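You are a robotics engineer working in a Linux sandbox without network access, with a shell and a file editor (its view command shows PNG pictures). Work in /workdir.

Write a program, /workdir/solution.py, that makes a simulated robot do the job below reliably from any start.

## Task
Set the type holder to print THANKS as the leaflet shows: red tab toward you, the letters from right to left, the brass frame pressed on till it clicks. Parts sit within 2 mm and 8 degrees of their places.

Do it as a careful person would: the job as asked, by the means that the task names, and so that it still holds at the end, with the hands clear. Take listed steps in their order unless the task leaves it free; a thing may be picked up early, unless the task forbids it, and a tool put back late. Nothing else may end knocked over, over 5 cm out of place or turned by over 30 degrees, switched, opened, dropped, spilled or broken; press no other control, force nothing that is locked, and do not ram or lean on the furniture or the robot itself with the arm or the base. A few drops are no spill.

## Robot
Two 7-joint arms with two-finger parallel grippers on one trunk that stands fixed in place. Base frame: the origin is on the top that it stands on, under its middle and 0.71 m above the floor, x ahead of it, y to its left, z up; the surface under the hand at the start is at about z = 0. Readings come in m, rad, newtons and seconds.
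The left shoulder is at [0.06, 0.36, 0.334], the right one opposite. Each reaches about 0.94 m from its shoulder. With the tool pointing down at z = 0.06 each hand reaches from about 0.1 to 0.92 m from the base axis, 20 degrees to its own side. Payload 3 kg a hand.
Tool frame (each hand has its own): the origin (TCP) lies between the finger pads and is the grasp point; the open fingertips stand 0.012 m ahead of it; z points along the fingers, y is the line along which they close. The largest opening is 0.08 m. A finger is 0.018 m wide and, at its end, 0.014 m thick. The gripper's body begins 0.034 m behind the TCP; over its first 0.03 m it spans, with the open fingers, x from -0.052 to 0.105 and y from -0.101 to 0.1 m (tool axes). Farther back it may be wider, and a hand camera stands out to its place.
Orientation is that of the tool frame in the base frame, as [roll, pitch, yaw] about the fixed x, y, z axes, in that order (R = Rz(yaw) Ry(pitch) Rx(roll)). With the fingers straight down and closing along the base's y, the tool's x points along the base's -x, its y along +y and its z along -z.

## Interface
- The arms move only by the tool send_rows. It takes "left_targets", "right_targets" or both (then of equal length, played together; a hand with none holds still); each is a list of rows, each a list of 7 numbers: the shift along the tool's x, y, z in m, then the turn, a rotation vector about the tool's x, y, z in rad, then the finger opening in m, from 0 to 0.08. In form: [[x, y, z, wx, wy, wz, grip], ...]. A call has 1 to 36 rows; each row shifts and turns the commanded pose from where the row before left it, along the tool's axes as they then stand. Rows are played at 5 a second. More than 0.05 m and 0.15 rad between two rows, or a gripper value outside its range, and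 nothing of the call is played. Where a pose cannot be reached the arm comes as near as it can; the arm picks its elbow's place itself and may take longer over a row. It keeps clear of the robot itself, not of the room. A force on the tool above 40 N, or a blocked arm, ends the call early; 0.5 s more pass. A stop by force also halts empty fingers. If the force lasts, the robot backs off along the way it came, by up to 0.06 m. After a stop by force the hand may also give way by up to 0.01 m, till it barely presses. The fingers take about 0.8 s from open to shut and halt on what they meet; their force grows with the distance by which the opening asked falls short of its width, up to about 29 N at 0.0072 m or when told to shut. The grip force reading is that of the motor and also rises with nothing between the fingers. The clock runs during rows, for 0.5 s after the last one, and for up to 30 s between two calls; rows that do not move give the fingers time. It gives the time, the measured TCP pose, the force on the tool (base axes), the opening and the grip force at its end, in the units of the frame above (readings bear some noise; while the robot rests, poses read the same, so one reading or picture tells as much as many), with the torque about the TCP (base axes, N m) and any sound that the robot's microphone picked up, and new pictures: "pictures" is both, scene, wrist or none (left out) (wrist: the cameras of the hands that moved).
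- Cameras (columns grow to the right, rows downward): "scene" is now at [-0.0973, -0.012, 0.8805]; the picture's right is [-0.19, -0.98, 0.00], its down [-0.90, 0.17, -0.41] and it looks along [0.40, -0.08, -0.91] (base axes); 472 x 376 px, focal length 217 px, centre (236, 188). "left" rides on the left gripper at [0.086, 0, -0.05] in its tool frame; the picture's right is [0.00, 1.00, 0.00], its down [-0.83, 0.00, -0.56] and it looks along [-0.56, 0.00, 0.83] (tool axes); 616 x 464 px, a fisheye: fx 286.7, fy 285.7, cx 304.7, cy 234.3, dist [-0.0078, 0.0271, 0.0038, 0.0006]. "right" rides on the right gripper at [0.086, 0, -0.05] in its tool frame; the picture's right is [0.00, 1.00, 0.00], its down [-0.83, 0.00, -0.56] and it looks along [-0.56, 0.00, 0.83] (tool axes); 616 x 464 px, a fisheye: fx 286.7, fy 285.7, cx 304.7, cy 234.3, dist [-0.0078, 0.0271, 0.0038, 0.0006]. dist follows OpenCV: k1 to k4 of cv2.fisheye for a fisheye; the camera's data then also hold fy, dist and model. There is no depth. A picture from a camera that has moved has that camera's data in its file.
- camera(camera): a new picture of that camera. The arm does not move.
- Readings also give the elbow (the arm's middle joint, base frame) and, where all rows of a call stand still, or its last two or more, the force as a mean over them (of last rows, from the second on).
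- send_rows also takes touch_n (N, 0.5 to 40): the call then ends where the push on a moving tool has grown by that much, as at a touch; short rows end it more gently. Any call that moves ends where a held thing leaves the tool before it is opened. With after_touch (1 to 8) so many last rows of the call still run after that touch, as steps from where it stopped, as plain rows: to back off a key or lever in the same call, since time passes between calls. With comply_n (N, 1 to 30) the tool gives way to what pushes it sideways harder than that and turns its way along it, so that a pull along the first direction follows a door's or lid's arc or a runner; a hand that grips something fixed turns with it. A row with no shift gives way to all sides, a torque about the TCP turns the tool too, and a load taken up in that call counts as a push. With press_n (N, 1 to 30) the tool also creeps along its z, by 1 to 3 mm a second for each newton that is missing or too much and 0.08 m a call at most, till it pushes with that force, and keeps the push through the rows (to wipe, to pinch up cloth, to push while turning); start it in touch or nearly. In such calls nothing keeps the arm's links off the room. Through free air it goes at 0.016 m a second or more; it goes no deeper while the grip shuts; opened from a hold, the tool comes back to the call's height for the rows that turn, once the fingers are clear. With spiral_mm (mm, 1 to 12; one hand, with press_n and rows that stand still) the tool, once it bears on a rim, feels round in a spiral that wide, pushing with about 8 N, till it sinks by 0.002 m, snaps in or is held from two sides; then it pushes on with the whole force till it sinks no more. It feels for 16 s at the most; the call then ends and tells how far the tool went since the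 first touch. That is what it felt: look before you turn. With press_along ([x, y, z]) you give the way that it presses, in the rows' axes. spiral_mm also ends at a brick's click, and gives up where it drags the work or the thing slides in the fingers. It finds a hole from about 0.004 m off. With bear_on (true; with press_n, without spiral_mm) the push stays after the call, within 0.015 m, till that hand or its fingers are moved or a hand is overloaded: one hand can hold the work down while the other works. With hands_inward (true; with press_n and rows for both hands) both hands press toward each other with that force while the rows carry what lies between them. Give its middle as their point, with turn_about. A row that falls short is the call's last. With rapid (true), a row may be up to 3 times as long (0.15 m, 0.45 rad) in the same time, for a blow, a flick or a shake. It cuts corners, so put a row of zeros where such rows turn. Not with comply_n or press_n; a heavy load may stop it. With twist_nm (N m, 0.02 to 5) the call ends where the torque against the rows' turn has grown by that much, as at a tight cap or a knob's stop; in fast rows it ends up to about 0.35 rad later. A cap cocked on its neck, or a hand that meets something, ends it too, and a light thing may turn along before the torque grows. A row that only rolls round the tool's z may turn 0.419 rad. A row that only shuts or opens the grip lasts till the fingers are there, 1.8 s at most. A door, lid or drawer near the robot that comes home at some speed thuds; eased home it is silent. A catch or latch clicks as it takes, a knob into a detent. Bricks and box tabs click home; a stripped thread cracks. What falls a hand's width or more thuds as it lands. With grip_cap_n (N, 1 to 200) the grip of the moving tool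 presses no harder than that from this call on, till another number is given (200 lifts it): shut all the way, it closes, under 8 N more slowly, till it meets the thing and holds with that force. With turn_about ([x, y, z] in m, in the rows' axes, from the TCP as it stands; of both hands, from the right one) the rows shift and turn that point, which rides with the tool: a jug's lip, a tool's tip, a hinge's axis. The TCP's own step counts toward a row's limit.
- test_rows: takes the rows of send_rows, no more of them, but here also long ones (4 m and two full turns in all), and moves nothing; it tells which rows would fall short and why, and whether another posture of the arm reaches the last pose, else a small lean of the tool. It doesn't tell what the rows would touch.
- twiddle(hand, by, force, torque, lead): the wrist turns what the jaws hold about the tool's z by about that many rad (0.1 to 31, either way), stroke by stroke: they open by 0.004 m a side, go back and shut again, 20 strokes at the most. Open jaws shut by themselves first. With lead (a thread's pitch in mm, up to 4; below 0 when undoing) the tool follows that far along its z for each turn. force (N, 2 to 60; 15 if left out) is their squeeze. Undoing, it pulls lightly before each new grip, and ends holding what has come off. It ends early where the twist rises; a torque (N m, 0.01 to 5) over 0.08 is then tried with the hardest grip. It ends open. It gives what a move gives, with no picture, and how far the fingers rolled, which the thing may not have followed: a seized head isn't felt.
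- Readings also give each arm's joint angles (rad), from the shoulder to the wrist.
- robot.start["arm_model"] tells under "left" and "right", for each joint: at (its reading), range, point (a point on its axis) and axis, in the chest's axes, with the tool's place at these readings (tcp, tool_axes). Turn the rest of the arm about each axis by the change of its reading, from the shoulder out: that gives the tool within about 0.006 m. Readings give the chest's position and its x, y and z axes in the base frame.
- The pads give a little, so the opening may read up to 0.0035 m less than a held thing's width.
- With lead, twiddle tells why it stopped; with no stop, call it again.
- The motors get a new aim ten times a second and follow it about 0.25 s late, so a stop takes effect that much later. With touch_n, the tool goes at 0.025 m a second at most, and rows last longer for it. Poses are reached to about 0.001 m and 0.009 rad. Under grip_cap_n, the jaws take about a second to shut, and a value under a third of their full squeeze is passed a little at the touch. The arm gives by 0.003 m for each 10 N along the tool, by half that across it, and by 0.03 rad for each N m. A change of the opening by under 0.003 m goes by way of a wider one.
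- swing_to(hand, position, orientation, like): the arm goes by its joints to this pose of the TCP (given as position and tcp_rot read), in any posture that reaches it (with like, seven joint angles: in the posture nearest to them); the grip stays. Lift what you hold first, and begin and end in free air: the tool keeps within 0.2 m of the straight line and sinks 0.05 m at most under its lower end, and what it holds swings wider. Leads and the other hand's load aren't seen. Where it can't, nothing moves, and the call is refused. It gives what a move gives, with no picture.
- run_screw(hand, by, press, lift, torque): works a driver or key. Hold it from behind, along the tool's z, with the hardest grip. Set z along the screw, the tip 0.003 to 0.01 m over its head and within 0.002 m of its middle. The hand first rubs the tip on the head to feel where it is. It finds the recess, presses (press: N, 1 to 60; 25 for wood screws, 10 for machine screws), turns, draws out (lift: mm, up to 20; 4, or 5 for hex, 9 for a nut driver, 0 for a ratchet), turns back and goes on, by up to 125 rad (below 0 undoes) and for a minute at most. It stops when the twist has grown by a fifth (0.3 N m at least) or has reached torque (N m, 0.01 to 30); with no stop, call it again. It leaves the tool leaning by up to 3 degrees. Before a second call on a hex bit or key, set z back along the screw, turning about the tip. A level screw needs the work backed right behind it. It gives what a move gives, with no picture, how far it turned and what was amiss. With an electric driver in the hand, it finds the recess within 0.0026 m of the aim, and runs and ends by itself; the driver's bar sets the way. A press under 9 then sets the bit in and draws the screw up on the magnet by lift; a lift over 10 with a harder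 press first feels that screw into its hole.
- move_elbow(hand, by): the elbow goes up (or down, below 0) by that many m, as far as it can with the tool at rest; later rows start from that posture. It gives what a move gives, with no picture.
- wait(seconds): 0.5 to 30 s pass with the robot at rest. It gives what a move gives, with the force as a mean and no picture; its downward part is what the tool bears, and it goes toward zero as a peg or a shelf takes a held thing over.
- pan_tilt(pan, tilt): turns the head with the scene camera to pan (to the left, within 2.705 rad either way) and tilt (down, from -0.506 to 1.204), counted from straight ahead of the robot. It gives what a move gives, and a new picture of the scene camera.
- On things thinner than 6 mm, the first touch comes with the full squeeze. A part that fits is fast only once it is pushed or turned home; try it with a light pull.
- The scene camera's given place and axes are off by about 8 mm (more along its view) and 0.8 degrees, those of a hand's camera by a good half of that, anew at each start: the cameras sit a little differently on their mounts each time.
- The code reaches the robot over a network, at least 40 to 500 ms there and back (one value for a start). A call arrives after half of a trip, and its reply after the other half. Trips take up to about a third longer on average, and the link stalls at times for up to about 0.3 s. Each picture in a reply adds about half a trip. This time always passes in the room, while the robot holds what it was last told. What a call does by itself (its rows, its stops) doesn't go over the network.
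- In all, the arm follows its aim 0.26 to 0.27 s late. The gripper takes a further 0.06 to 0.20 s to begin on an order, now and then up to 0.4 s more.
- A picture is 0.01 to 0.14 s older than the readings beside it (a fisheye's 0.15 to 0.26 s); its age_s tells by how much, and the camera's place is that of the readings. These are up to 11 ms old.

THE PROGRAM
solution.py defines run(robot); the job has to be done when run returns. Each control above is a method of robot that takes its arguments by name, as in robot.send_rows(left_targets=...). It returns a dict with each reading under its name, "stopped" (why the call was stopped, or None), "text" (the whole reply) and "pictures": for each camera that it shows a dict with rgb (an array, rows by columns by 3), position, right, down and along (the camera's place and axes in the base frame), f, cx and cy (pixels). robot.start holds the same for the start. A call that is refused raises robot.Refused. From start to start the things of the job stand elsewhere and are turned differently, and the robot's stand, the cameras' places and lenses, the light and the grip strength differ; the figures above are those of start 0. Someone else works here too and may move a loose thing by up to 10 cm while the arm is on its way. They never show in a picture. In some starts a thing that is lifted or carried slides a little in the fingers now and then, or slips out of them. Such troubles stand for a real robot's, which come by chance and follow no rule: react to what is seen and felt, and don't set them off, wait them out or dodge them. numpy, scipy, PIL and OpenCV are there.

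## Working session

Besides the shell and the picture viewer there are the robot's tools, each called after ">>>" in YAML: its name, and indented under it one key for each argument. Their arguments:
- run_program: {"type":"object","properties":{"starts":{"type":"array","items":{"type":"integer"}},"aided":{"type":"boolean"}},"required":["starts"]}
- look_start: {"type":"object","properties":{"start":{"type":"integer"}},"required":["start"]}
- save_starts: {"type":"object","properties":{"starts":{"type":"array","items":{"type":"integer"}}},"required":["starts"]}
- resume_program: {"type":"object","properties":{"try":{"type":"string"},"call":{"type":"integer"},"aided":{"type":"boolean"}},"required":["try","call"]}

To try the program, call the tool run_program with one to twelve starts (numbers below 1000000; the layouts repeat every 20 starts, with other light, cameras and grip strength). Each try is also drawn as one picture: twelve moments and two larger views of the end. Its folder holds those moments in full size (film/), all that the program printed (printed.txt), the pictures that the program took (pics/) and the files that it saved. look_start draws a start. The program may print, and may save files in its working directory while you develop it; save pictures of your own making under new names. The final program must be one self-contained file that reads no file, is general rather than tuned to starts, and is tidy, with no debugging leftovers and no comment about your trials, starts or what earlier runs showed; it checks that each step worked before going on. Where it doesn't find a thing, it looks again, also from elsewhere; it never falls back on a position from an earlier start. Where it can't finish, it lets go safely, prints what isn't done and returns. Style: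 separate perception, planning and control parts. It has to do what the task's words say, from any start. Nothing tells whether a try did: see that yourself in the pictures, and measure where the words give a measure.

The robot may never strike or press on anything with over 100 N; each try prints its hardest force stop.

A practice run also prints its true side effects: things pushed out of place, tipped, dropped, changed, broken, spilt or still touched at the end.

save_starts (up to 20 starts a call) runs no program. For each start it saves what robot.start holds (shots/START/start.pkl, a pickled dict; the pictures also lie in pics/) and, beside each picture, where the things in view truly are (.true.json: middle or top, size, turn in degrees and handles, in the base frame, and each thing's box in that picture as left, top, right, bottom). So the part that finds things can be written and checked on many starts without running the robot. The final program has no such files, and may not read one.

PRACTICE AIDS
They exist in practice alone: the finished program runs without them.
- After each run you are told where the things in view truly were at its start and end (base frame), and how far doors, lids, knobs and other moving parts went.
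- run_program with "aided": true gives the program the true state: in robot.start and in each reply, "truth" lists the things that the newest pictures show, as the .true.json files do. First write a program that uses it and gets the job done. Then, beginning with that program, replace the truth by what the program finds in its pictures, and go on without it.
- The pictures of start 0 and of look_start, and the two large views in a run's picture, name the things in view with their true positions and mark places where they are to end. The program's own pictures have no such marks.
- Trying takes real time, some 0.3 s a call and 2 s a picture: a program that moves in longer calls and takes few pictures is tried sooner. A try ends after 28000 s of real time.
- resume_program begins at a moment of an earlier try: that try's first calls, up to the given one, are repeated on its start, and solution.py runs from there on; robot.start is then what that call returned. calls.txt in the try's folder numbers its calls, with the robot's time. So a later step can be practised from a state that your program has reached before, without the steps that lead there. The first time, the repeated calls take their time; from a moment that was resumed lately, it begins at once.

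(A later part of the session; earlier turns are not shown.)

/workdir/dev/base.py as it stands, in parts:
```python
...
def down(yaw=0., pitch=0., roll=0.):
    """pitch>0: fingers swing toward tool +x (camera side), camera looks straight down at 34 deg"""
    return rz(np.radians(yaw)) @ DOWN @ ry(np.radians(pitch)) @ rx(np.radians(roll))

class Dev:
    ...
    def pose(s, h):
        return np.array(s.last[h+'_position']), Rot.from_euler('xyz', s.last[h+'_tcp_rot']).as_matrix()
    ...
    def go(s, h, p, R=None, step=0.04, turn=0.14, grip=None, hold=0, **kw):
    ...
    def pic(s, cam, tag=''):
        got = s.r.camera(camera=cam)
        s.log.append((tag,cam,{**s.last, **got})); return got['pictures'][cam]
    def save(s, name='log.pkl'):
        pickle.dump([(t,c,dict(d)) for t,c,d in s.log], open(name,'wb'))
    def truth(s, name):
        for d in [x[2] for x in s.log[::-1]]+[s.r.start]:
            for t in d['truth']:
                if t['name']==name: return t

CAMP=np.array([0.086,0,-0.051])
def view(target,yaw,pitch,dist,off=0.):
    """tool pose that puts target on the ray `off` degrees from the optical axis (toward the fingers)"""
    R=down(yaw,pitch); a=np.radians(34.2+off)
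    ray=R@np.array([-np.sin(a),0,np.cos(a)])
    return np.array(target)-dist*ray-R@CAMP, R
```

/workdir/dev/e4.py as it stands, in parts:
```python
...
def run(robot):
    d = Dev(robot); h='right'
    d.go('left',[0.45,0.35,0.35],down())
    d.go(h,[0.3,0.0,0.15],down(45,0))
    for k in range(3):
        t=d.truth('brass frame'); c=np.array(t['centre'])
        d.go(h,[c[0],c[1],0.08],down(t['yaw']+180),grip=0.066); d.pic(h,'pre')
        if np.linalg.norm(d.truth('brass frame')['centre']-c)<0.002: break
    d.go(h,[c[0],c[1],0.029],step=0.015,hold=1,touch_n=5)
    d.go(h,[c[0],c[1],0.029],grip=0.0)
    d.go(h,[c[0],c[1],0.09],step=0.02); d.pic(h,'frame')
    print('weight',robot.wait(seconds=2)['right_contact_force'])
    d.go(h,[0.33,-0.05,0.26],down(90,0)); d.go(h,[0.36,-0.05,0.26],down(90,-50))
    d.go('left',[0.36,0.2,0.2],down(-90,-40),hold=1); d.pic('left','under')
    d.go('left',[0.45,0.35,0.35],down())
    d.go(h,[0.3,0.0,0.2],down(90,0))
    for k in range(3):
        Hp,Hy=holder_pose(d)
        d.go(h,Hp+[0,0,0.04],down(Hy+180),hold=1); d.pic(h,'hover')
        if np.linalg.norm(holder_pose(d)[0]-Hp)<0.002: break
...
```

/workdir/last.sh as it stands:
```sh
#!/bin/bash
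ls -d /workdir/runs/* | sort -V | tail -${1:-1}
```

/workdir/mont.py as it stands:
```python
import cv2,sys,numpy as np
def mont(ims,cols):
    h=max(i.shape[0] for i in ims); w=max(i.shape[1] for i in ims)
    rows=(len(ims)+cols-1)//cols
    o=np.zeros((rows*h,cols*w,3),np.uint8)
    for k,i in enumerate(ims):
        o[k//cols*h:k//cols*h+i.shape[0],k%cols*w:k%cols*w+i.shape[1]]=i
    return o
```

```bash
cd /workdir; r=$(./last.sh); grep -A14 -m1 "^weight" $r/printed.txt | cut -c1-300 | sed 's/the commanded pose .*//g' ; python3 -c "
import pickle,cv2,numpy as np
from mont import mont
L=pickle.load(open('$r/log.pkl','rb'))
g=lambda tag:[d['pictures'][c]['rgb'][::-1,::-1,::-1] for t,c,d in L if t==tag]
cv2.imwrite('v/a.png',mont(g('under')+g('hover')[-1:]+g('touch')+g('pressed')+g('end'),3))
"
```

```text
weight [-0.1, 0.1, -0.5]
t=18.4 go right [ 0.33 -0.05  0.26] err [-0.7 -0.7 -1.8] rot [0.29 0.21 0.1 ] F [-0.6, 0.2, -0.3] gap 0.0002 ff 17.1 stop None
t=20.6 go right [ 0.36 -0.05  0.26] err [ 1.1  0.1 -0.1] rot [-0.1  -0.06  0.09] F [-0.2, -0.6, -1.6] gap 0.0002 ff 17.4 stop None
t=24.1 go left [0.36 0.2  0.2 ] err [-1.7  2.4  0.3] rot [ 0.01 -0.16  0.03] F [0.4, -0.4, 0.2] gap 0.0798 ff 0.3 stop None
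t=27.7 go left [0.45 0.35 0.35] err [ 1.3  0.5 -1.2] rot [0.09 0.06 0.02] F [0.1, 0.8, 0.2] gap 0.0798 ff 0.0 stop None
t=29.8 go right [0.3 0.  0.2] err [ 0.6 -1.5  2.7] rot [-0.11  0.09 -0.13] F [0.3, -0.1, 0.3] gap 0.0002 ff 17.4 stop None
t=31.6 go right [0.25  0.01  0.074] err [ 2.1 -1.7 -0.7] rot [ 0.    0.09 -0.01] F [-1.3, -0.1, 0.6] gap 0.0002 ff 17.2 stop None
   >> ["stopped in row 10 (right hand): the force on the tool changed by as much as was asked; 
t=34.5 go right [0.25  0.01  0.034] err [ 0.4 -0.6 12. ] rot [ 0.    0.09 -0.01] F [-0.2, -0.2, 0.6] gap 0.0002 ff 17.8 stop stopped in row 10 (right hand): the force on the tool changed by as much as was asked; 
{'name': 'brass frame', 'centre': [0.173, 0.009, 0.02], 'size': [0.166, 0.054, 0.015], 'yaw': -90.0, 'tilt': 0, 'foot_top_z': [0.012, 0.027]} {'name': 'type holder', 'centre': [0.245, 0.01, 0.023], 'size': [0.16, 0.058, 0.022], 'yaw': -90.0, 'tilt': 0, 'foot_top_z': [0.012, 0.034]}
   >> ['the right tool went since the first touch: [0.0, -0.0088, 0.0]']
t=43.5 go right [0.2504 0.0094 0.046 ] err [ 0.1 -8.7  0.1] rot [ 0.4  -0.41 -0.8 ] F [8.4, 0.2, 9.8] gap 0.0002 ff 17.1 stop None
   at [ 0.5 -9.3 12.1]
{'name': 'brass frame', 'centre': [0.173, 0.008, 0.02], 'size': [0.166, 0.054, 0.015], 'yaw': -90.0, 'tilt': 0, 'foot_top_z': [0.012, 0.027]} {'name': 'type holder', 'centre': [0.245, 0.01, 0.023], 'size': [0.16, 0.058, 0.022], 'yaw': -90.0, 'tilt': 0, 'foot_top_z': [0.012, 0.034]}
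t=45.1 go right [0.2505 0.0007 0.0449] err [-0.1  0.   1.2] rot [0. 0. 0.] F [6.3, 1.0, 12.8] gap 0.0002 ff 17.5 stop None
```

View /workdir/v/a.png

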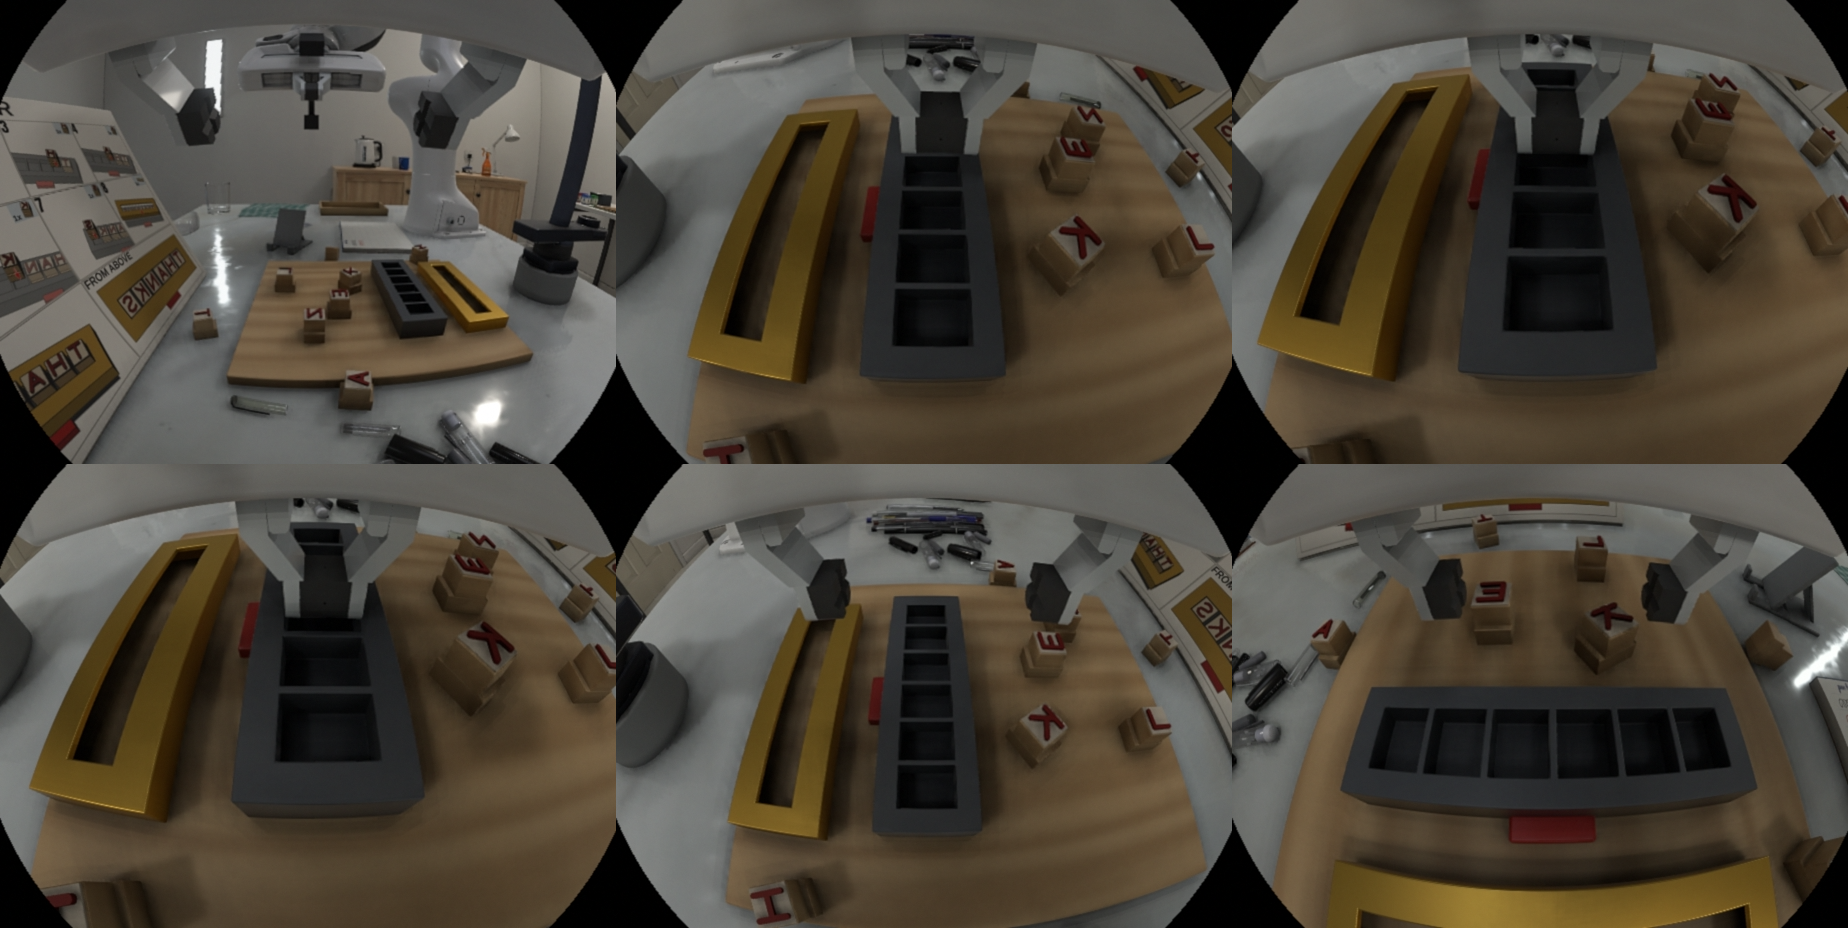

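```bash
cd /workdir; r=$(./last.sh); head -9 $r/printed.txt | cut -c1-330
```

```text
t=2.0 go left [0.45 0.35 0.35] err [-0.4  1.7 -0.3] rot [-0.09  0.   -0.02] F [0.2, 0.4, 0.3] gap 0.0798 ff 0.0 stop None
t=4.7 go right [0.3  0.   0.15] err [-1.3 -0.1  0.8] rot [-0.31  0.02  0.01] F [-0.8, 0.2, 0.1] gap 0.0797 ff 0.0 stop None
t=6.7 go right [0.173 0.01  0.08 ] err [-0.5  0.4  2.1] rot [ 0.11 -0.03 -0.01] F [-0.5, 0.4, 0.1] gap 0.0658 ff 0.1 stop None
   >> ["stopped in row 5 (right hand): the force on the tool changed by as much as was asked; the commanded pose now lies on the row's line, as far along as the tool got"]
t=10.0 go right [0.173 0.01  0.029] err [ 0.5 -0.3  2.1] rot [ 0.11 -0.03 -0.07] F [-0.7, 0.8, 0.6] gap 0.0657 ff 0.1 stop stopped in row 5 (right hand): the force on the tool changed by as much as was asked; the commanded pose now lies on the row's line, as far along as the tool got
t=11.5 go right [0.173 0.01  0.029] err [ 1.1 -0.2  1.9] rot [ 0.11 -0.17 -0.12] F [1.6, -2.0, 7.2] gap 0.0538 ff 22.0 stop None
   >> ['stopped in row 4 (right hand): the held thing left the tool; the commanded pose is now the measured one']
t=13.5 go right [0.173 0.01  0.09 ] err [ 2.1 -0.3 -0.7] rot [ 0.17 -0.   -0.11] F [0.0, -0.5, 0.2] gap 0.0002 ff 17.3 stop stopped in row 4 (right hand): the held thing left the tool; the commanded pose is now the measured one
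weight [-0.1, 0.1, -0.5]
```

```bash
cd /workdir; python3 - <<'E'
s=open('dev/e4.py').read()
a=s.index("    for k in range(3):\n        t=d.truth('brass"); b=s.index("    print('weight'")
s=s[:a]+"""    for tr in range(3):
        for k in range(3):
            t=d.truth('brass frame'); c=np.array(t['centre'])
            d.go(h,[c[0]-0.001,c[1],0.06],down(t['yaw']+180),grip=0.060); d.pic(h,'pre')
            if np.linalg.norm(d.truth('brass frame')['centre']-c)<0.002: break
        d.go(h,[c[0]-0.001,c[1],0.0265],step=0.015,hold=1,touch_n=5)
        d.go(h,d.pose(h)[0],grip=0.0)
        for z in (0.032,0.04,0.06,0.09):
            d.go(h,[c[0],c[1],z],step=0.01,hold=3)
            if d.last['stopped']: break
        d.pic(h,'frame')
        if d.last[h+'_finger_gap']>0.04: break
    else: return d.save()
"""+s[b:]
open('dev/e4.py','w').write(s)
E
cat dev/base.py dev/e4.py > solution.py
```

```text
(no output)
```

>>> run_program:
  starts: [6]
  aided: true

```text
start 6: the program ran to its end; ended at 60 s after 38 calls; force stops 0; side effects: none; picture: runs/009_start6/film.png
truly, at the start (base frame, m): type holder middle [0.245, 0.01, 0.023], turned -90.0 degrees; letter t block middle [0.472, 0.069, 0.014], turned 112.0 degrees; letter h block middle [0.184, -0.109, 0.026], turned -68.0 degrees; letter a block middle [0.325, 0.154, 0.014], turned -98.0 degrees; letter n block middle [0.357, 0.079, 0.026], turned -179.0 degrees; letter k block middle [0.311, -0.019, 0.026], turned 32.0 degrees; letter s block middle [0.324, -0.149, 0.012], turned 165.0 degrees; brass frame middle [0.173, 0.01, 0.02], turned -90.0 degrees; stamp leaflet middle [0.609, 0.136, 0.133], turned -88.0 degrees; phone stand middle [0.402, -0.223, 0.037], turned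 -114.0 degrees; flask lid middle [0.717, -0.138, 0.147], turned -90.0 degrees; frosted glass bowl middle [0.693, -0.32, 0.021], turned -90.0 degrees; olive gel pen cap middle [0.4, 0.164, 0.004], turned 81.0 degrees; remote control middle [0.679, -0.192, 0.007], turned -99.0 degrees; vacuum flask middle [0.717, -0.138, 0.073], turned -90.0 degrees; letter l block middle [0.393, -0.02, 0.026], turned -90.0 degrees
truly, at the end (base frame, m): type holder middle [0.245, 0.01, 0.023], turned -90.0 degrees; letter t block middle [0.472, 0.069, 0.014], turned 112.0 degrees; letter h block middle [0.184, -0.109, 0.026], turned -68.0 degrees; letter a block middle [0.325, 0.154, 0.014], turned -98.0 degrees; letter n block middle [0.357, 0.079, 0.026], turned -179.0 degrees; letter k block middle [0.311, -0.019, 0.026], turned 32.0 degrees; letter s block middle [0.324, -0.149, 0.012], turned 165.0 degrees; brass frame middle [0.25, 0.01, 0.03], turned -90.0 degrees; stamp work board middle [0.285, 0.01, 0.006], turned -90.0 degrees; letter e block middle [0.33, 0.04, 0.026], turned -90.0 degrees; letter l block middle [0.393, -0.02, 0.026], turned -90.0 degrees; frosted gel pen cap middle [0.319, 0.187, 0.004], turned -102.0 degrees; olive gel pen cap middle [0.4, 0.164, 0.004], turned 81.0 degrees; rollerball cap middle [0.254, 0.208, 0.005], turned 12.0 degrees; thick marker cap middle [0.292, 0.212, 0.007], turned -125.0 degrees; clipped twin-tip pen cap middle [0.263, 0.222, 0.005], turned -158.0 degrees
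ize': [0.166, 0.054, 0.015], 'yaw': -90.0, 'tilt': 0, 'foot_top_z': [0.022, 0.037]}]
t=45.9 go right [0.2496 0.01   0.0365] err [0.1 0.  3.6] rot [0. 0. 0.] F [-0.4, -1.8, 8.3] gap 0.0539 ff 21.7 stop None
   at [-0.3 -0.   6.1] [{'name': 'brass frame', 'centre': [0.249, 0.009, 0.03], 'size': [0.166, 0.054, 0.015], 'yaw': -90.0, 'tilt': 0, 'foot_top_z': [0.022, 0.037]}]
t=47.2 go right [0.2496 0.01   0.0353] err [0.1 0.1 4.8] rot [0. 0. 0.] F [0.6, -4.3, 11.8] gap 0.0539 ff 22.0 stop None
   at [-0.3  0.1  6.1] [{'name': 'brass frame', 'centre': [0.249, 0.009, 0.03], 'size': [0.166, 0.054, 0.015], 'yaw': -90.0, 'tilt': 0, 'foot_top_z': [0.022, 0.037]}]
t=48.6 go right [0.2496 0.01   0.0341] err [0.1 0.1 5.9] rot [0. 0. 0.] F [-2.6, -4.3, 14.9] gap 0.0539 ff 22.1 stop None
   at [-0.3  0.1  6. ] [{'name': 'brass frame', 'centre': [0.249, 0.01, 0.03], 'size': [0.166, 0.054, 0.015], 'yaw': -90.0, 'tilt': 0, 'foot_top_z': [0.022, 0.037]}]
t=49.9 go right [0.2496 0.01   0.0329] err [0.1 0.2 7.1] rot [0. 0. 0.] F [-0.3, -6.0, 18.8] gap 0.0539 ff 21.6 stop None
   at [-0.3  0.2  6. ] [{'name': 'brass frame', 'centre': [0.25, 0.01, 0.03], 'size': [0.166, 0.054, 0.015], 'yaw': -90.0, 'tilt': 0, 'foot_top_z': [0.022, 0.037]}]
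t=51.2 go right [0.2496 0.01   0.0317] err [0.1 0.3 8.3] rot [ 0.11 -0.    0.  ] F [-0.1, -6.8, 24.7] gap 0.0539 ff 22.2 stop None
   at [-0.3  0.3  6. ] [{'name': 'brass frame', 'centre': [0.25, 0.01, 0.03], 'size': [0.166, 0.054, 0.015], 'yaw': -90.0, 'tilt': 0, 'foot_top_z': [0.022, 0.037]}]
t=52.5 go right [0.2496 0.01   0.0305] err [0.1 0.4 9.4] rot [ 0.11  0.11 -0.  ] F [-1.6, -7.0, 27.2] gap 0.0539 ff 21.7 stop None
   at [-0.3  0.4  5.9] [{'name': 'brass frame', 'centre': [0.25, 0.01, 0.03], 'size': [0.166, 0.054, 0.015], 'yaw': -90.0, 'tilt': 0, 'foot_top_z': [0.022, 0.037]}]
{'name': 'brass frame', 'centre': [0.25, 0.01, 0.03], 'size': [0.166, 0.054, 0.015], 'yaw': -90.0, 'tilt': 0, 'foot_top_z': [0.022, 0.037]} {'name': 'type holder', 'centre': [0.245, 0.01, 0.023], 'size': [0.16, 0.058, 0.022], 'yaw': -90.0, 'tilt': 0, 'foot_top_z': [0.012, 0.034]}
t=54.3 go right [0.2497 0.0104 0.0399] err [-0.5 -0.5  0.2] rot [ 0.11  0.11 -0.  ] F [-0.2, 0.1, -0.3] gap 0.0698 ff 0.0 stop None
t=55.6 go right [0.2497 0.0104 0.0999] err [-0.5 -1.6 -1.8] rot [ 0.23  0.11 -0.  ] F [0.0, 0.0, -0.6] gap 0.0698 ff 0.0 stop None
t=59.1 go right [0.29  0.01  0.069] err [-0.5 -0.1  0. ] rot [ 0.21 -0.11 -0.21] F [-0.1, 0.6, 0.6] gap 0.0698 ff 0.0 stop None
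```

```bash
cd /workdir; r=$(./last.sh); sed -n '3,32p' $r/printed.txt | cut -c1-230 | sed 's/the commanded pose .*//g' ; python3 -c "
import pickle,cv2,numpy as np
from mont import mont
L=pickle.load(open('$r/log.pkl','rb'))
g=lambda tag:[d['pictures'][c]['rgb'][::-1,::-1,::-1] for t,c,d in L if t==tag]
cv2.imwrite('v/a.png',mont(g('under')+g('hover')[-1:]+g('touch')+g('pressed')+g('end'),3))
"
```

```text
t=6.7 go right [0.172 0.01  0.06 ] err [0.3 0.2 2.2] rot [-0.    0.09  0.33] F [-0.4, 0.3, -0.1] gap 0.0598 ff 0.1 stop None
   >> ["stopped in row 4 (right hand): the force on the tool changed by as much as was asked; 
t=9.3 go right [0.172  0.01   0.0265] err [-0.2  0.5  3.1] rot [0.11 0.21 0.1 ] F [0.1, -0.7, -1.1] gap 0.0598 ff 0.1 stop stopped in row 4 (right hand): the force on the tool changed by as much as was asked; 
t=11.2 go right [0.1718 0.0105 0.0296] err [ 0.2 -0.1  0.4] rot [-0.    0.11  0.  ] F [0.3, -0.9, 1.9] gap 0.0536 ff 21.8 stop None
t=12.7 go right [0.173 0.01  0.032] err [-0.3 -0.6 -0.5] rot [-0.    0.11  0.  ] F [0.0, 0.5, -1.2] gap 0.0536 ff 22.1 stop None
t=14.2 go right [0.173 0.01  0.04 ] err [-1.1 -0.4 -0.6] rot [-0.    0.11  0.  ] F [-0.9, -0.4, -2.1] gap 0.0536 ff 22.0 stop None
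t=15.9 go right [0.173 0.01  0.06 ] err [-0.9 -0.8  0.8] rot [0. 0. 0.] F [-0.4, 0.7, -2.2] gap 0.0536 ff 22.2 stop None
t=17.9 go right [0.173 0.01  0.09 ] err [ 0.8  1.3 -0.1] rot [-0.    0.11  0.  ] F [0.0, 0.8, -1.9] gap 0.0536 ff 22.1 stop None
weight [0.4, 0.8, -1.8]
t=22.9 go right [ 0.33 -0.05  0.26] err [-1.3  0.8  0.3] rot [-0.17  0.02  0.1 ] F [-0.3, 0.3, -2.2] gap 0.0538 ff 22.2 stop None
t=25.0 go right [ 0.36 -0.05  0.26] err [-0.1 -0.5  1.8] rot [-0.1  -0.06  0.26] F [0.0, 0.1, -2.3] gap 0.0539 ff 21.9 stop None
t=28.5 go left [0.36 0.2  0.2 ] err [-1.5  0.7 -1. ] rot [0.18 0.16 0.05] F [0.0, -0.6, -1.3] gap 0.0798 ff 0.1 stop None
t=32.2 go left [0.45 0.35 0.35] err [-0.6 -0.8  1. ] rot [0.21 0.12 0.32] F [-0.2, 0.3, 0.9] gap 0.0798 ff 0.0 stop None
t=34.3 go right [0.3 0.  0.2] err [-0.1 -0.   0.1] rot [ 0.11 -0.09 -0.07] F [-0.1, -0.4, -2.3] gap 0.0539 ff 22.1 stop None
t=36.0 go right [0.25  0.01  0.074] err [-1.3 -3.6  0.5] rot [ 0.23 -0.09 -0.07] F [-0.1, -1.0, -1.7] gap 0.0539 ff 22.8 stop None
   >> ["stopped in row 10 (right hand): the force on the tool changed by as much as was asked; 
t=39.0 go right [0.25  0.01  0.034] err [-0.4  0.1 11.4] rot [ 0.23 -0.09 -0.07] F [0.0, 1.4, -2.0] gap 0.0539 ff 21.6 stop stopped in row 10 (right hand): the force on the tool changed by as much as was asked; 
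{'name': 'brass frame', 'centre': [0.25, 0.009, 0.035], 'size': [0.166, 0.054, 0.015], 'yaw': -90.0, 'tilt': 0, 'foot_top_z': [0.027, 0.043]} {'name': 'type holder', 'centre': [0.245, 0.01, 0.023], 'size': [0.16, 0.058, 0.022], 'y
   >> ['the right tool went since the first touch: [0.0, -0.0004, -0.0008]', 'heard: snap', 'stopped in row 5 (right hand): it sank and bears again, or is held from two sides; 
t=41.6 go right [0.2496 0.0101 0.0454] err [ 0.  -0.1 -5.3] rot [-0.34  0.58  0.06] F [0.1, -0.2, -2.5] gap 0.0539 ff 22.1 stop stopped in row 5 (right hand): it sank and bears again, or is held from two sides; 
   at [-0.4 -0.   6.1]
{'name': 'brass frame', 'centre': [0.249, 0.009, 0.03], 'size': [0.166, 0.054, 0.015], 'yaw': -90.0, 'tilt': 0, 'foot_top_z': [0.022, 0.037]} {'name': 'type holder', 'centre': [0.244, 0.009, 0.023], 'size': [0.16, 0.058, 0.022], '
t=43.2 go right [0.2496 0.01   0.0389] err [0.  0.  1.2] rot [0. 0. 0.] F [-0.1, -0.2, 0.6] gap 0.0539 ff 22.2 stop None
   at [-0.4 -0.   6.1] [{'name': 'brass frame', 'centre': [0.249, 0.009, 0.03], 'size': [0.166, 0.054, 0.015], 'yaw': -90.0, 'tilt': 0, 'foot_top_z': [0.022, 0.037]}]
t=44.6 go right [0.2496 0.01   0.0377] err [0.  0.  2.4] rot [0. 0. 0.] F [-1.4, -1.4, 6.1] gap 0.0539 ff 21.9 stop None
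   at [-0.4 -0.   6.1] [{'name': 'brass frame', 'centre': [0.249, 0.009, 0.03], 'size': [0.166, 0.054, 0.015], 'yaw': -90.0, 'tilt': 0, 'foot_top_z': [0.022, 0.037]}]
t=45.9 go right [0.2496 0.01   0.0365] err [0.1 0.  3.6] rot [0. 0. 0.] F [-0.4, -1.8, 8.3] gap 0.0539 ff 21.7 stop None
   at [-0.3 -0.   6.1] [{'name': 'brass frame', 'centre': [0.249, 0.009, 0.03], 'size': [0.166, 0.054, 0.015], 'yaw': -90.0, 'tilt': 0, 'foot_top_z': [0.022, 0.037]}]
t=47.2 go right [0.2496 0.01   0.0353] err [0.1 0.1 4.8] rot [0. 0. 0.] F [0.6, -4.3, 11.8] gap 0.0539 ff 22.0 stop None
   at [-0.3  0.1  6.1] [{'name': 'brass frame', 'centre': [0.249, 0.009, 0.03], 'size': [0.166, 0.054, 0.015], 'yaw': -90.0, 'tilt': 0, 'foot_top_z': [0.022, 0.037]}]
```

View /workdir/v/a.png

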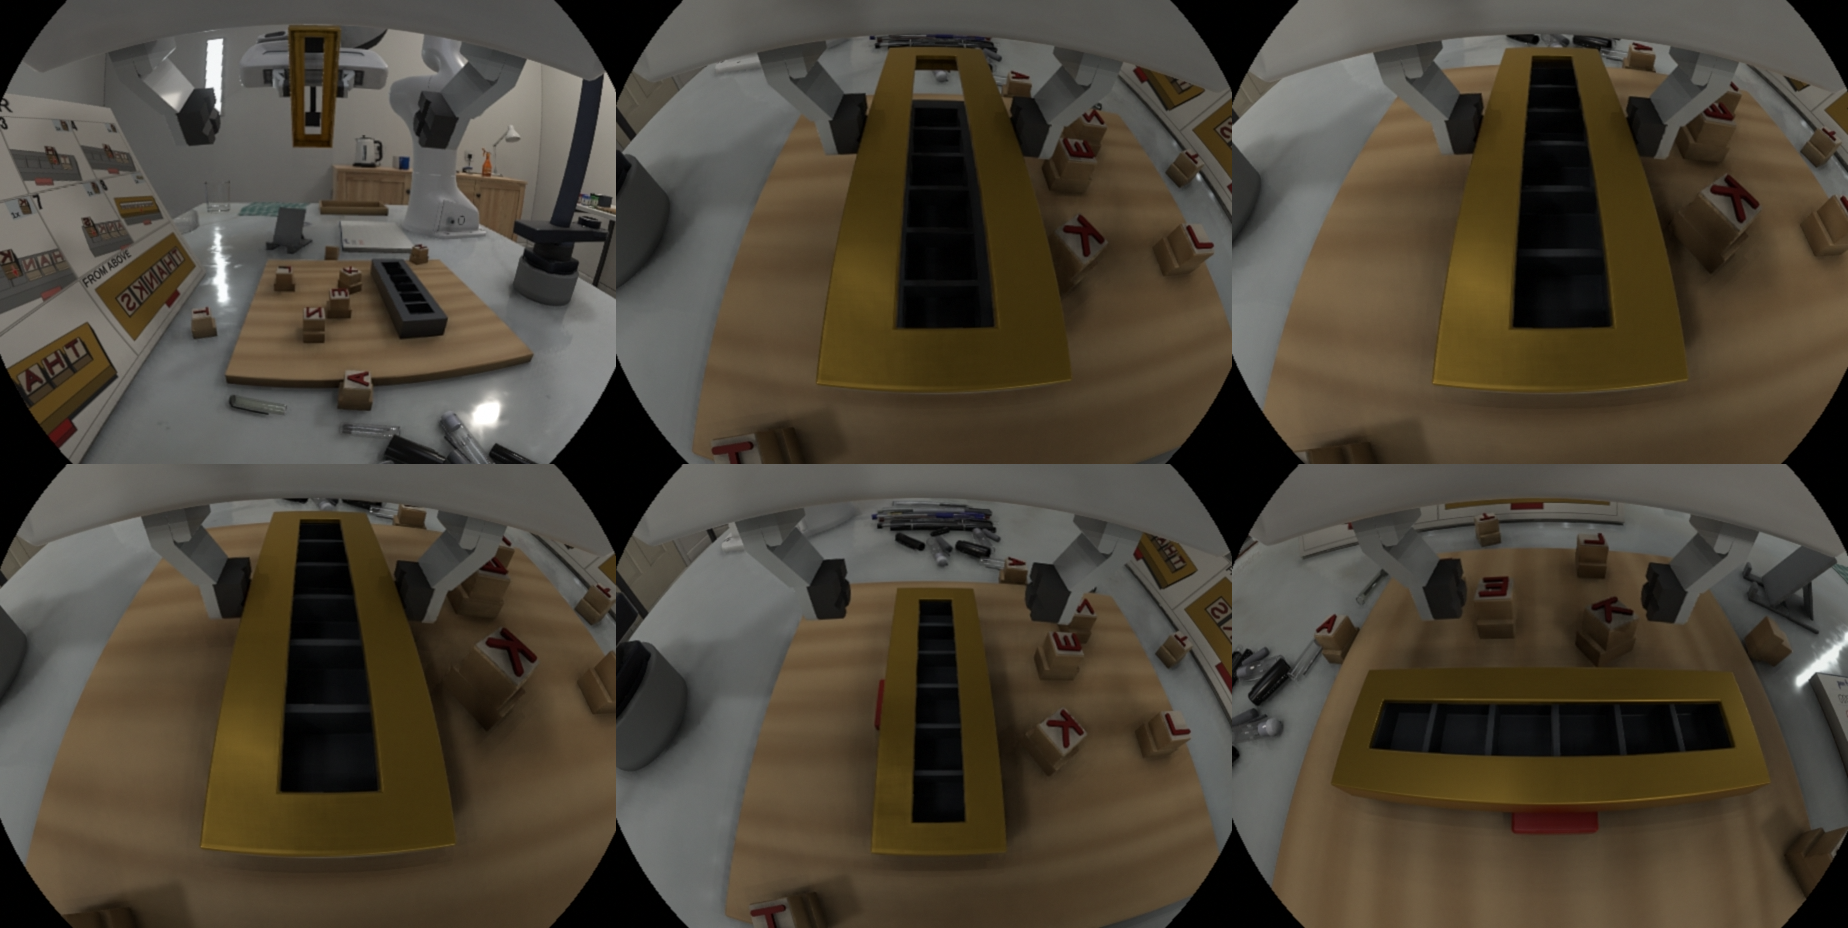

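```bash
cd /workdir; cat > src/a_geometry.py <<'E'
"""Set the type holder to print THANKS and press the brass frame on.

Parts of the program, in order: geometry, models of the things, perception,
planning, control, and the job itself. Poses are 4 x 4 matrices; lengths are in
metres and angles in radians.
"""
import itertools
from dataclasses import dataclass, field

import cv2
import numpy as np
from scipy import ndimage
from scipy.spatial import cKDTree
from scipy.spatial.transform import Rotation

# =============================================================================
# Geometry
# =============================================================================
MM = 0.001
DEG = np.pi / 180
UP = np.array([0.0, 0.0, 1.0])
FINGERS_DOWN = np.diag([-1.0, 1.0, -1.0, 1.0])
inverse = np.linalg.inv


def pose(position=(0, 0, 0), axes=None):
    result = np.eye(4)
    result[:3, 3] = position
    if axes is not None:
        result[:3, :3] = axes
    return result


def shift(x=0.0, y=0.0, z=0.0):
    return pose((x, y, z))


def turn(x=0.0, y=0.0, z=0.0):
    return pose(axes=Rotation.from_rotvec((x, y, z)).as_matrix())


def nudge(step):
    """The pose of a shift and a rotation vector, six numbers in all."""
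    return shift(*step[:3]) @ turn(*step[3:])


def offset(start, end):
    """The six numbers with start @ nudge(numbers) == end."""
    relative = inverse(start) @ end
    return np.r_[relative[:3, 3], Rotation.from_matrix(relative[:3, :3]).as_rotvec()]


def transform(by, points):
    return np.asarray(points) @ by[:3, :3].T + by[:3, 3]


def placed(like, position):
    return pose(position, like[:3, :3])


def unit(vectors):
    return vectors / (np.linalg.norm(vectors, axis=-1, keepdims=True) + 1e-12)


def wrap(angle):
    return (angle + np.pi) % (2 * np.pi) - np.pi


def distance(a, b):
    return float(np.linalg.norm(a[:3, 3] - b[:3, 3]))


def tilt_of(thing):
    return float(np.arccos(np.clip(thing[2, 2], -1, 1)))


def yaw_of(thing):
    """The turn about the vertical that is left once the tilt is taken out."""
    return float(np.arctan2(thing[1, 0] - thing[0, 1], thing[0, 0] + thing[1, 1]))


def tool_pose(position, yaw=0.0, pitch=0.0):
    """Fingers down; a positive pitch raises the camera's side of the hand."""
    return pose(position) @ turn(z=yaw) @ FINGERS_DOWN @ turn(y=pitch)


def box(x, y, z):
    """A box from its three ranges in mm; one number stands for a centred size."""
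    ranges = [(-r / 2, r / 2) if np.isscalar(r) else r for r in (x, y, z)]
    return np.array(ranges, float).T * MM


def corners(solid):
    return np.array(list(itertools.product(*solid.T)))


def surface_points(solid, spacing):
    counts = np.ceil((solid[1] - solid[0]) / spacing).astype(int) + 1
    axes = [np.linspace(low, high, count) for low, high, count in zip(*solid, counts)]
    points = np.stack(np.meshgrid(*axes, indexing="ij"), -1).reshape(-1, 3)
    return points[(np.isclose(points, solid[0]) | np.isclose(points, solid[1])).any(1)]


def hidden_by(solids, points, eye):
    """Whether one of the boxes cuts the line from each point to the eye."""
    rays = eye - points
    rays = np.where(np.abs(rays) < 1e-9, 1e-9, rays)[:, None]
    first = (solids[:, 0] - points[:, None]) / rays
    second = (solids[:, 1] - points[:, None]) / rays
    enters = np.minimum(first, second).max(2)
    leaves = np.maximum(first, second).min(2)
    return ((enters < leaves) & (leaves > 0) & (enters < 1)).any(1)


def gap_to(solids, points):
    """The distance from each point to the nearest of the boxes."""
    outside = np.maximum(solids[:, 0] - points[:, None], points[:, None] - solids[:, 1])
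    return np.linalg.norm(np.maximum(outside, 0), axis=2).min(1)


E
cat > dev/e5.py <<'E'
def run(robot):
    d = Dev(robot)
    hold=d.truth('type holder'); print([t for t in robot.start['truth'] if 'board' in t['name']])
    for a,sg in (('left',1),('right',-1)):
        p=d.pose(a)[0]; d.go(a,[p[0],p[1],0.38]); d.go(a,[0.42,sg*0.45,0.40],down())
    fr=d.truth('letter l block') or d.truth('brass frame')
    import itertools
    # board from the scene picture
    sc=robot.start['pictures']['scene']; x,y=np.meshgrid(np.arange(0.05,0.6,.004),np.arange(-.35,.35,.004),indexing='ij')
    Q=np.stack([x,y,x*0+.012],-1)-sc['position']; z=Q@sc['along']
    im=cv2.remap(sc['rgb'],(Q@sc['right']/z*sc['f']+sc['cx']).astype('f4'),(Q@sc['down']/z*sc['f']+sc['cy']).astype('f4'),1).astype(float)+3
    m=(im[...,0]/im[...,2]>1.45).astype('u1'); m=cv2.morphologyEx(m,cv2.MORPH_CLOSE,np.ones((5,5)))
    n,lab,st,cen=cv2.connectedComponentsWithStats(m); k=1+np.argmax(st[1:,4]); r=cv2.minAreaRect(np.argwhere(lab==k).astype('f4'))
    bx,by=0.05+r[0][0]*.004,-.35+r[0][1]*.004; print('board',bx,by,np.array(r[1])*.004)
    h='right' if by<0.085 else 'left'; sg=1 if h=='right' else -1
    for (dx,dy,z,yaw,pitch) in [(0.0,-0.15,0.29,0,24),(0.11,-0.09,0.29,0,8),(0.0,0,0.31,0,28),(0.11,0.09,0.29,0,8),(0.0,0.16,0.29,0,24),(-0.08,0.0,0.27,0,16)]:
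        R=down(yaw*sg,pitch); p=np.array([bx+dx,by+sg*dy,z])-R@CAMP
        d.go(h,p,R,hold=3,pictures='wrist'); d.log.append(('survey',h,d.last)); print(d.last[h+'_joint angles'])
    t=d.truth('type holder'); H=np.array(t['centre'])+[0.005,0,0.011]
    for yaw,pitch,dist in [(10,25,0.19),(90,0,0.19),(160,20,0.19)]:
        p,R=view(H,yaw*sg,pitch,dist); d.go(h,p,R,hold=3,pictures='wrist'); d.log.append(('calib',h,d.last)); print(d.last[h+'_joint angles'])
    d.go(h,[bx,by,0.16],down(60*sg,10))
    for nm in 'thanks':
        t=d.truth(f'letter {nm} block')
        if t is None or t['tilt']>5:
            c=np.array(t['centre']) if t else np.array([0.2,-0.19,0.01])
            for yaw in (-35,50):
                p,R=view(c,yaw*sg,8,0.165,8); p[0]=min(p[0],0.5); d.go(h,p,R,hold=3,pictures='wrist'); d.log.append(('close'+nm,h,d.last))
    d.save()
E
cat dev/base.py dev/e5.py | sed 's/^        print(f"t={s.last.*/        if np.linalg.norm(q-p)>0.005: print("SHORT",p,q)/' > solution.py
```

```text
(no output)
```

>>> run_program:
  starts: [11]
  aided: true

```text
start 11: the program ran to its end; ended at 45 s after 18 calls; force stops 0; side effects: none; picture: runs/010_start11/film.png
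truly, at the start (base frame, m): type holder middle [0.245, 0.01, 0.023], turned -90.0 degrees; letter t block middle [0.473, -0.095, 0.014], turned 155.0 degrees; letter a block middle [0.353, -0.013, 0.026], turned 158.0 degrees; letter n block middle [0.37, 0.16, 0.015], turned -142.0 degrees; letter k block middle [0.292, -0.145, 0.014], turned -64.0 degrees; letter s block middle [0.341, -0.08, 0.026], turned 178.0 degrees; brass frame middle [0.173, 0.01, 0.02], turned -90.0 degrees; stamp leaflet middle [0.581, 0.253, 0.133], turned -85.0 degrees; flask lid middle [0.717, -0.138, 0.147], turned -90.0 degrees; olive gel pen cap middle [0.4, 0.163, 0.004], turned 81.0 degrees; vacuum flask middle [0.717, -0.138, 0.073], turned -90.0 degrees; frosted glass bowl middle [0.693, -0.32, 0.021], turned -90.0 degrees; remote control middle [0.679, -0.192, 0.007], turned -99.0 degrees; phone stand middle [0.402, -0.223, 0.037], turned -114.0 degrees; plain twin-tip pen cap middle [0.322, 0.262, 0.004], turned -142.0 degrees; sketching pencil guard middle [0.323, 0.309, 0.004], turned -90.0 degrees
truly, at the end (base frame, m): type holder middle [0.245, 0.01, 0.023], turned -90.0 degrees; letter t block middle [0.473, -0.095, 0.014], turned 155.0 degrees; letter a block middle [0.353, -0.013, 0.026], turned 158.0 degrees; letter n block middle [0.37, 0.16, 0.015], turned -142.0 degrees; letter k block middle [0.292, -0.145, 0.014], turned -64.0 degrees; letter s block middle [0.341, -0.08, 0.026], turned 178.0 degrees; brass frame middle [0.173, 0.01, 0.02], turned -90.0 degrees; frosted gel pen cap middle [0.319, 0.187, 0.004], turned -102.0 degrees; thick marker cap middle [0.292, 0.213, 0.007], turned -125.0 degrees; peach gel pen cap middle [0.307, 0.244, 0.005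], turned -170.0 degrees; olive gel pen cap middle [0.4, 0.163, 0.004], turned 81.0 degrees; rollerball cap middle [0.254, 0.208, 0.005], turned 12.0 degrees; clipped twin-tip pen cap middle [0.263, 0.222, 0.005], turned -158.0 degrees; plain twin-tip pen cap middle [0.322, 0.262, 0.004], turned -142.0 degrees; long black twin marker cap middle [0.312, 0.281, 0.004], turned -90.0 degrees; short double marker cap middle [0.258, 0.266, 0.004], turned 123.0 degrees
[]
board 0.274 0.01200000000000001 [0.276 0.28 ]
[0.278, -0.199, 0.305, 2.597, 0.311, 1.115, 0.375]
[0.26, 0.033, 0.332, 2.299, 0.082, 0.932, 0.541]
[0.372, 0.07, 0.45, 2.262, 0.353, 1.182, 0.63]
[0.478, 0.374, 0.384, 1.859, -0.037, 1.026, 0.862]
[0.56, 0.457, 0.499, 1.827, 0.157, 1.133, 0.956]
[0.469, -0.084, 0.529, 2.513, 0.361, 0.892, 0.745]
[0.447, 0.18, 0.501, 2.403, 0.272, 0.916, 0.572]
[0.501, -0.066, 0.586, 2.738, 0.087, 0.457, -0.564]
[0.539, 0.0, 0.658, 2.649, -0.66, 0.585, -1.026]
   >> ['right hand out of reach, approached as far as the arm can: row 12 (row 12: joint 4 at its end (1 is at the shoulder); short by 0.015 m and 0.122 rad)']
SHORT [ 0.18397605 -0.15558074  0.08799574] [ 0.1906 -0.145   0.0927]
SHORT [ 0.18656482 -0.17524441  0.08799574] [ 0.1948 -0.1625  0.0933]
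SHORT [0.35797605 0.16841926 0.08899574] [0.3233 0.1991 0.0937]
SHORT [0.36056482 0.14875559 0.08899574] [0.3286 0.181  0.093 ]
```

```bash
cd /workdir; r=$(./last.sh); python3 -c "
import pickle,cv2,numpy as np
from mont import mont
L=pickle.load(open('$r/log.pkl','rb'))
ims=[d['pictures'][c]['rgb'][::-1,::-1,::-1] for t,c,d in L]
cv2.imwrite('v/a.png',mont([ims[i] for i in (0,1,2,5,7,9,10,11,12)],3))
print([t for t,c,d in L]); print({t['name']:t for x in L for t in x[2]['truth'] if t['name'] in ('stamp work board','letter h block','scribble pad')})
"
```

```text
['survey', 'survey', 'survey', 'survey', 'survey', 'survey', 'calib', 'calib', 'calib', 'closeh', 'closeh', 'closen', 'closen']
{'letter h block': {'name': 'letter h block', 'centre': [0.196, -0.164, 0.014], 'size': [0.02, 0.026, 0.028], 'yaw': -7.0, 'tilt': 180, 'foot_top_z': [0.0, 0.028]}, 'stamp work board': {'name': 'stamp work board', 'centre': [0.285, 0.01, 0.006], 'size': [0.26, 0.29, 0.012], 'yaw': -90.0, 'tilt': 0, 'foot_top_z': [0.0, 0.012]}, 'scribble pad': {'name': 'scribble pad', 'centre': [0.225, -0.285, 0.005], 'size': [0.2, 0.14, 0.01], 'yaw': -94.0, 'tilt': 0, 'foot_top_z': [0.0, 0.01]}}
```

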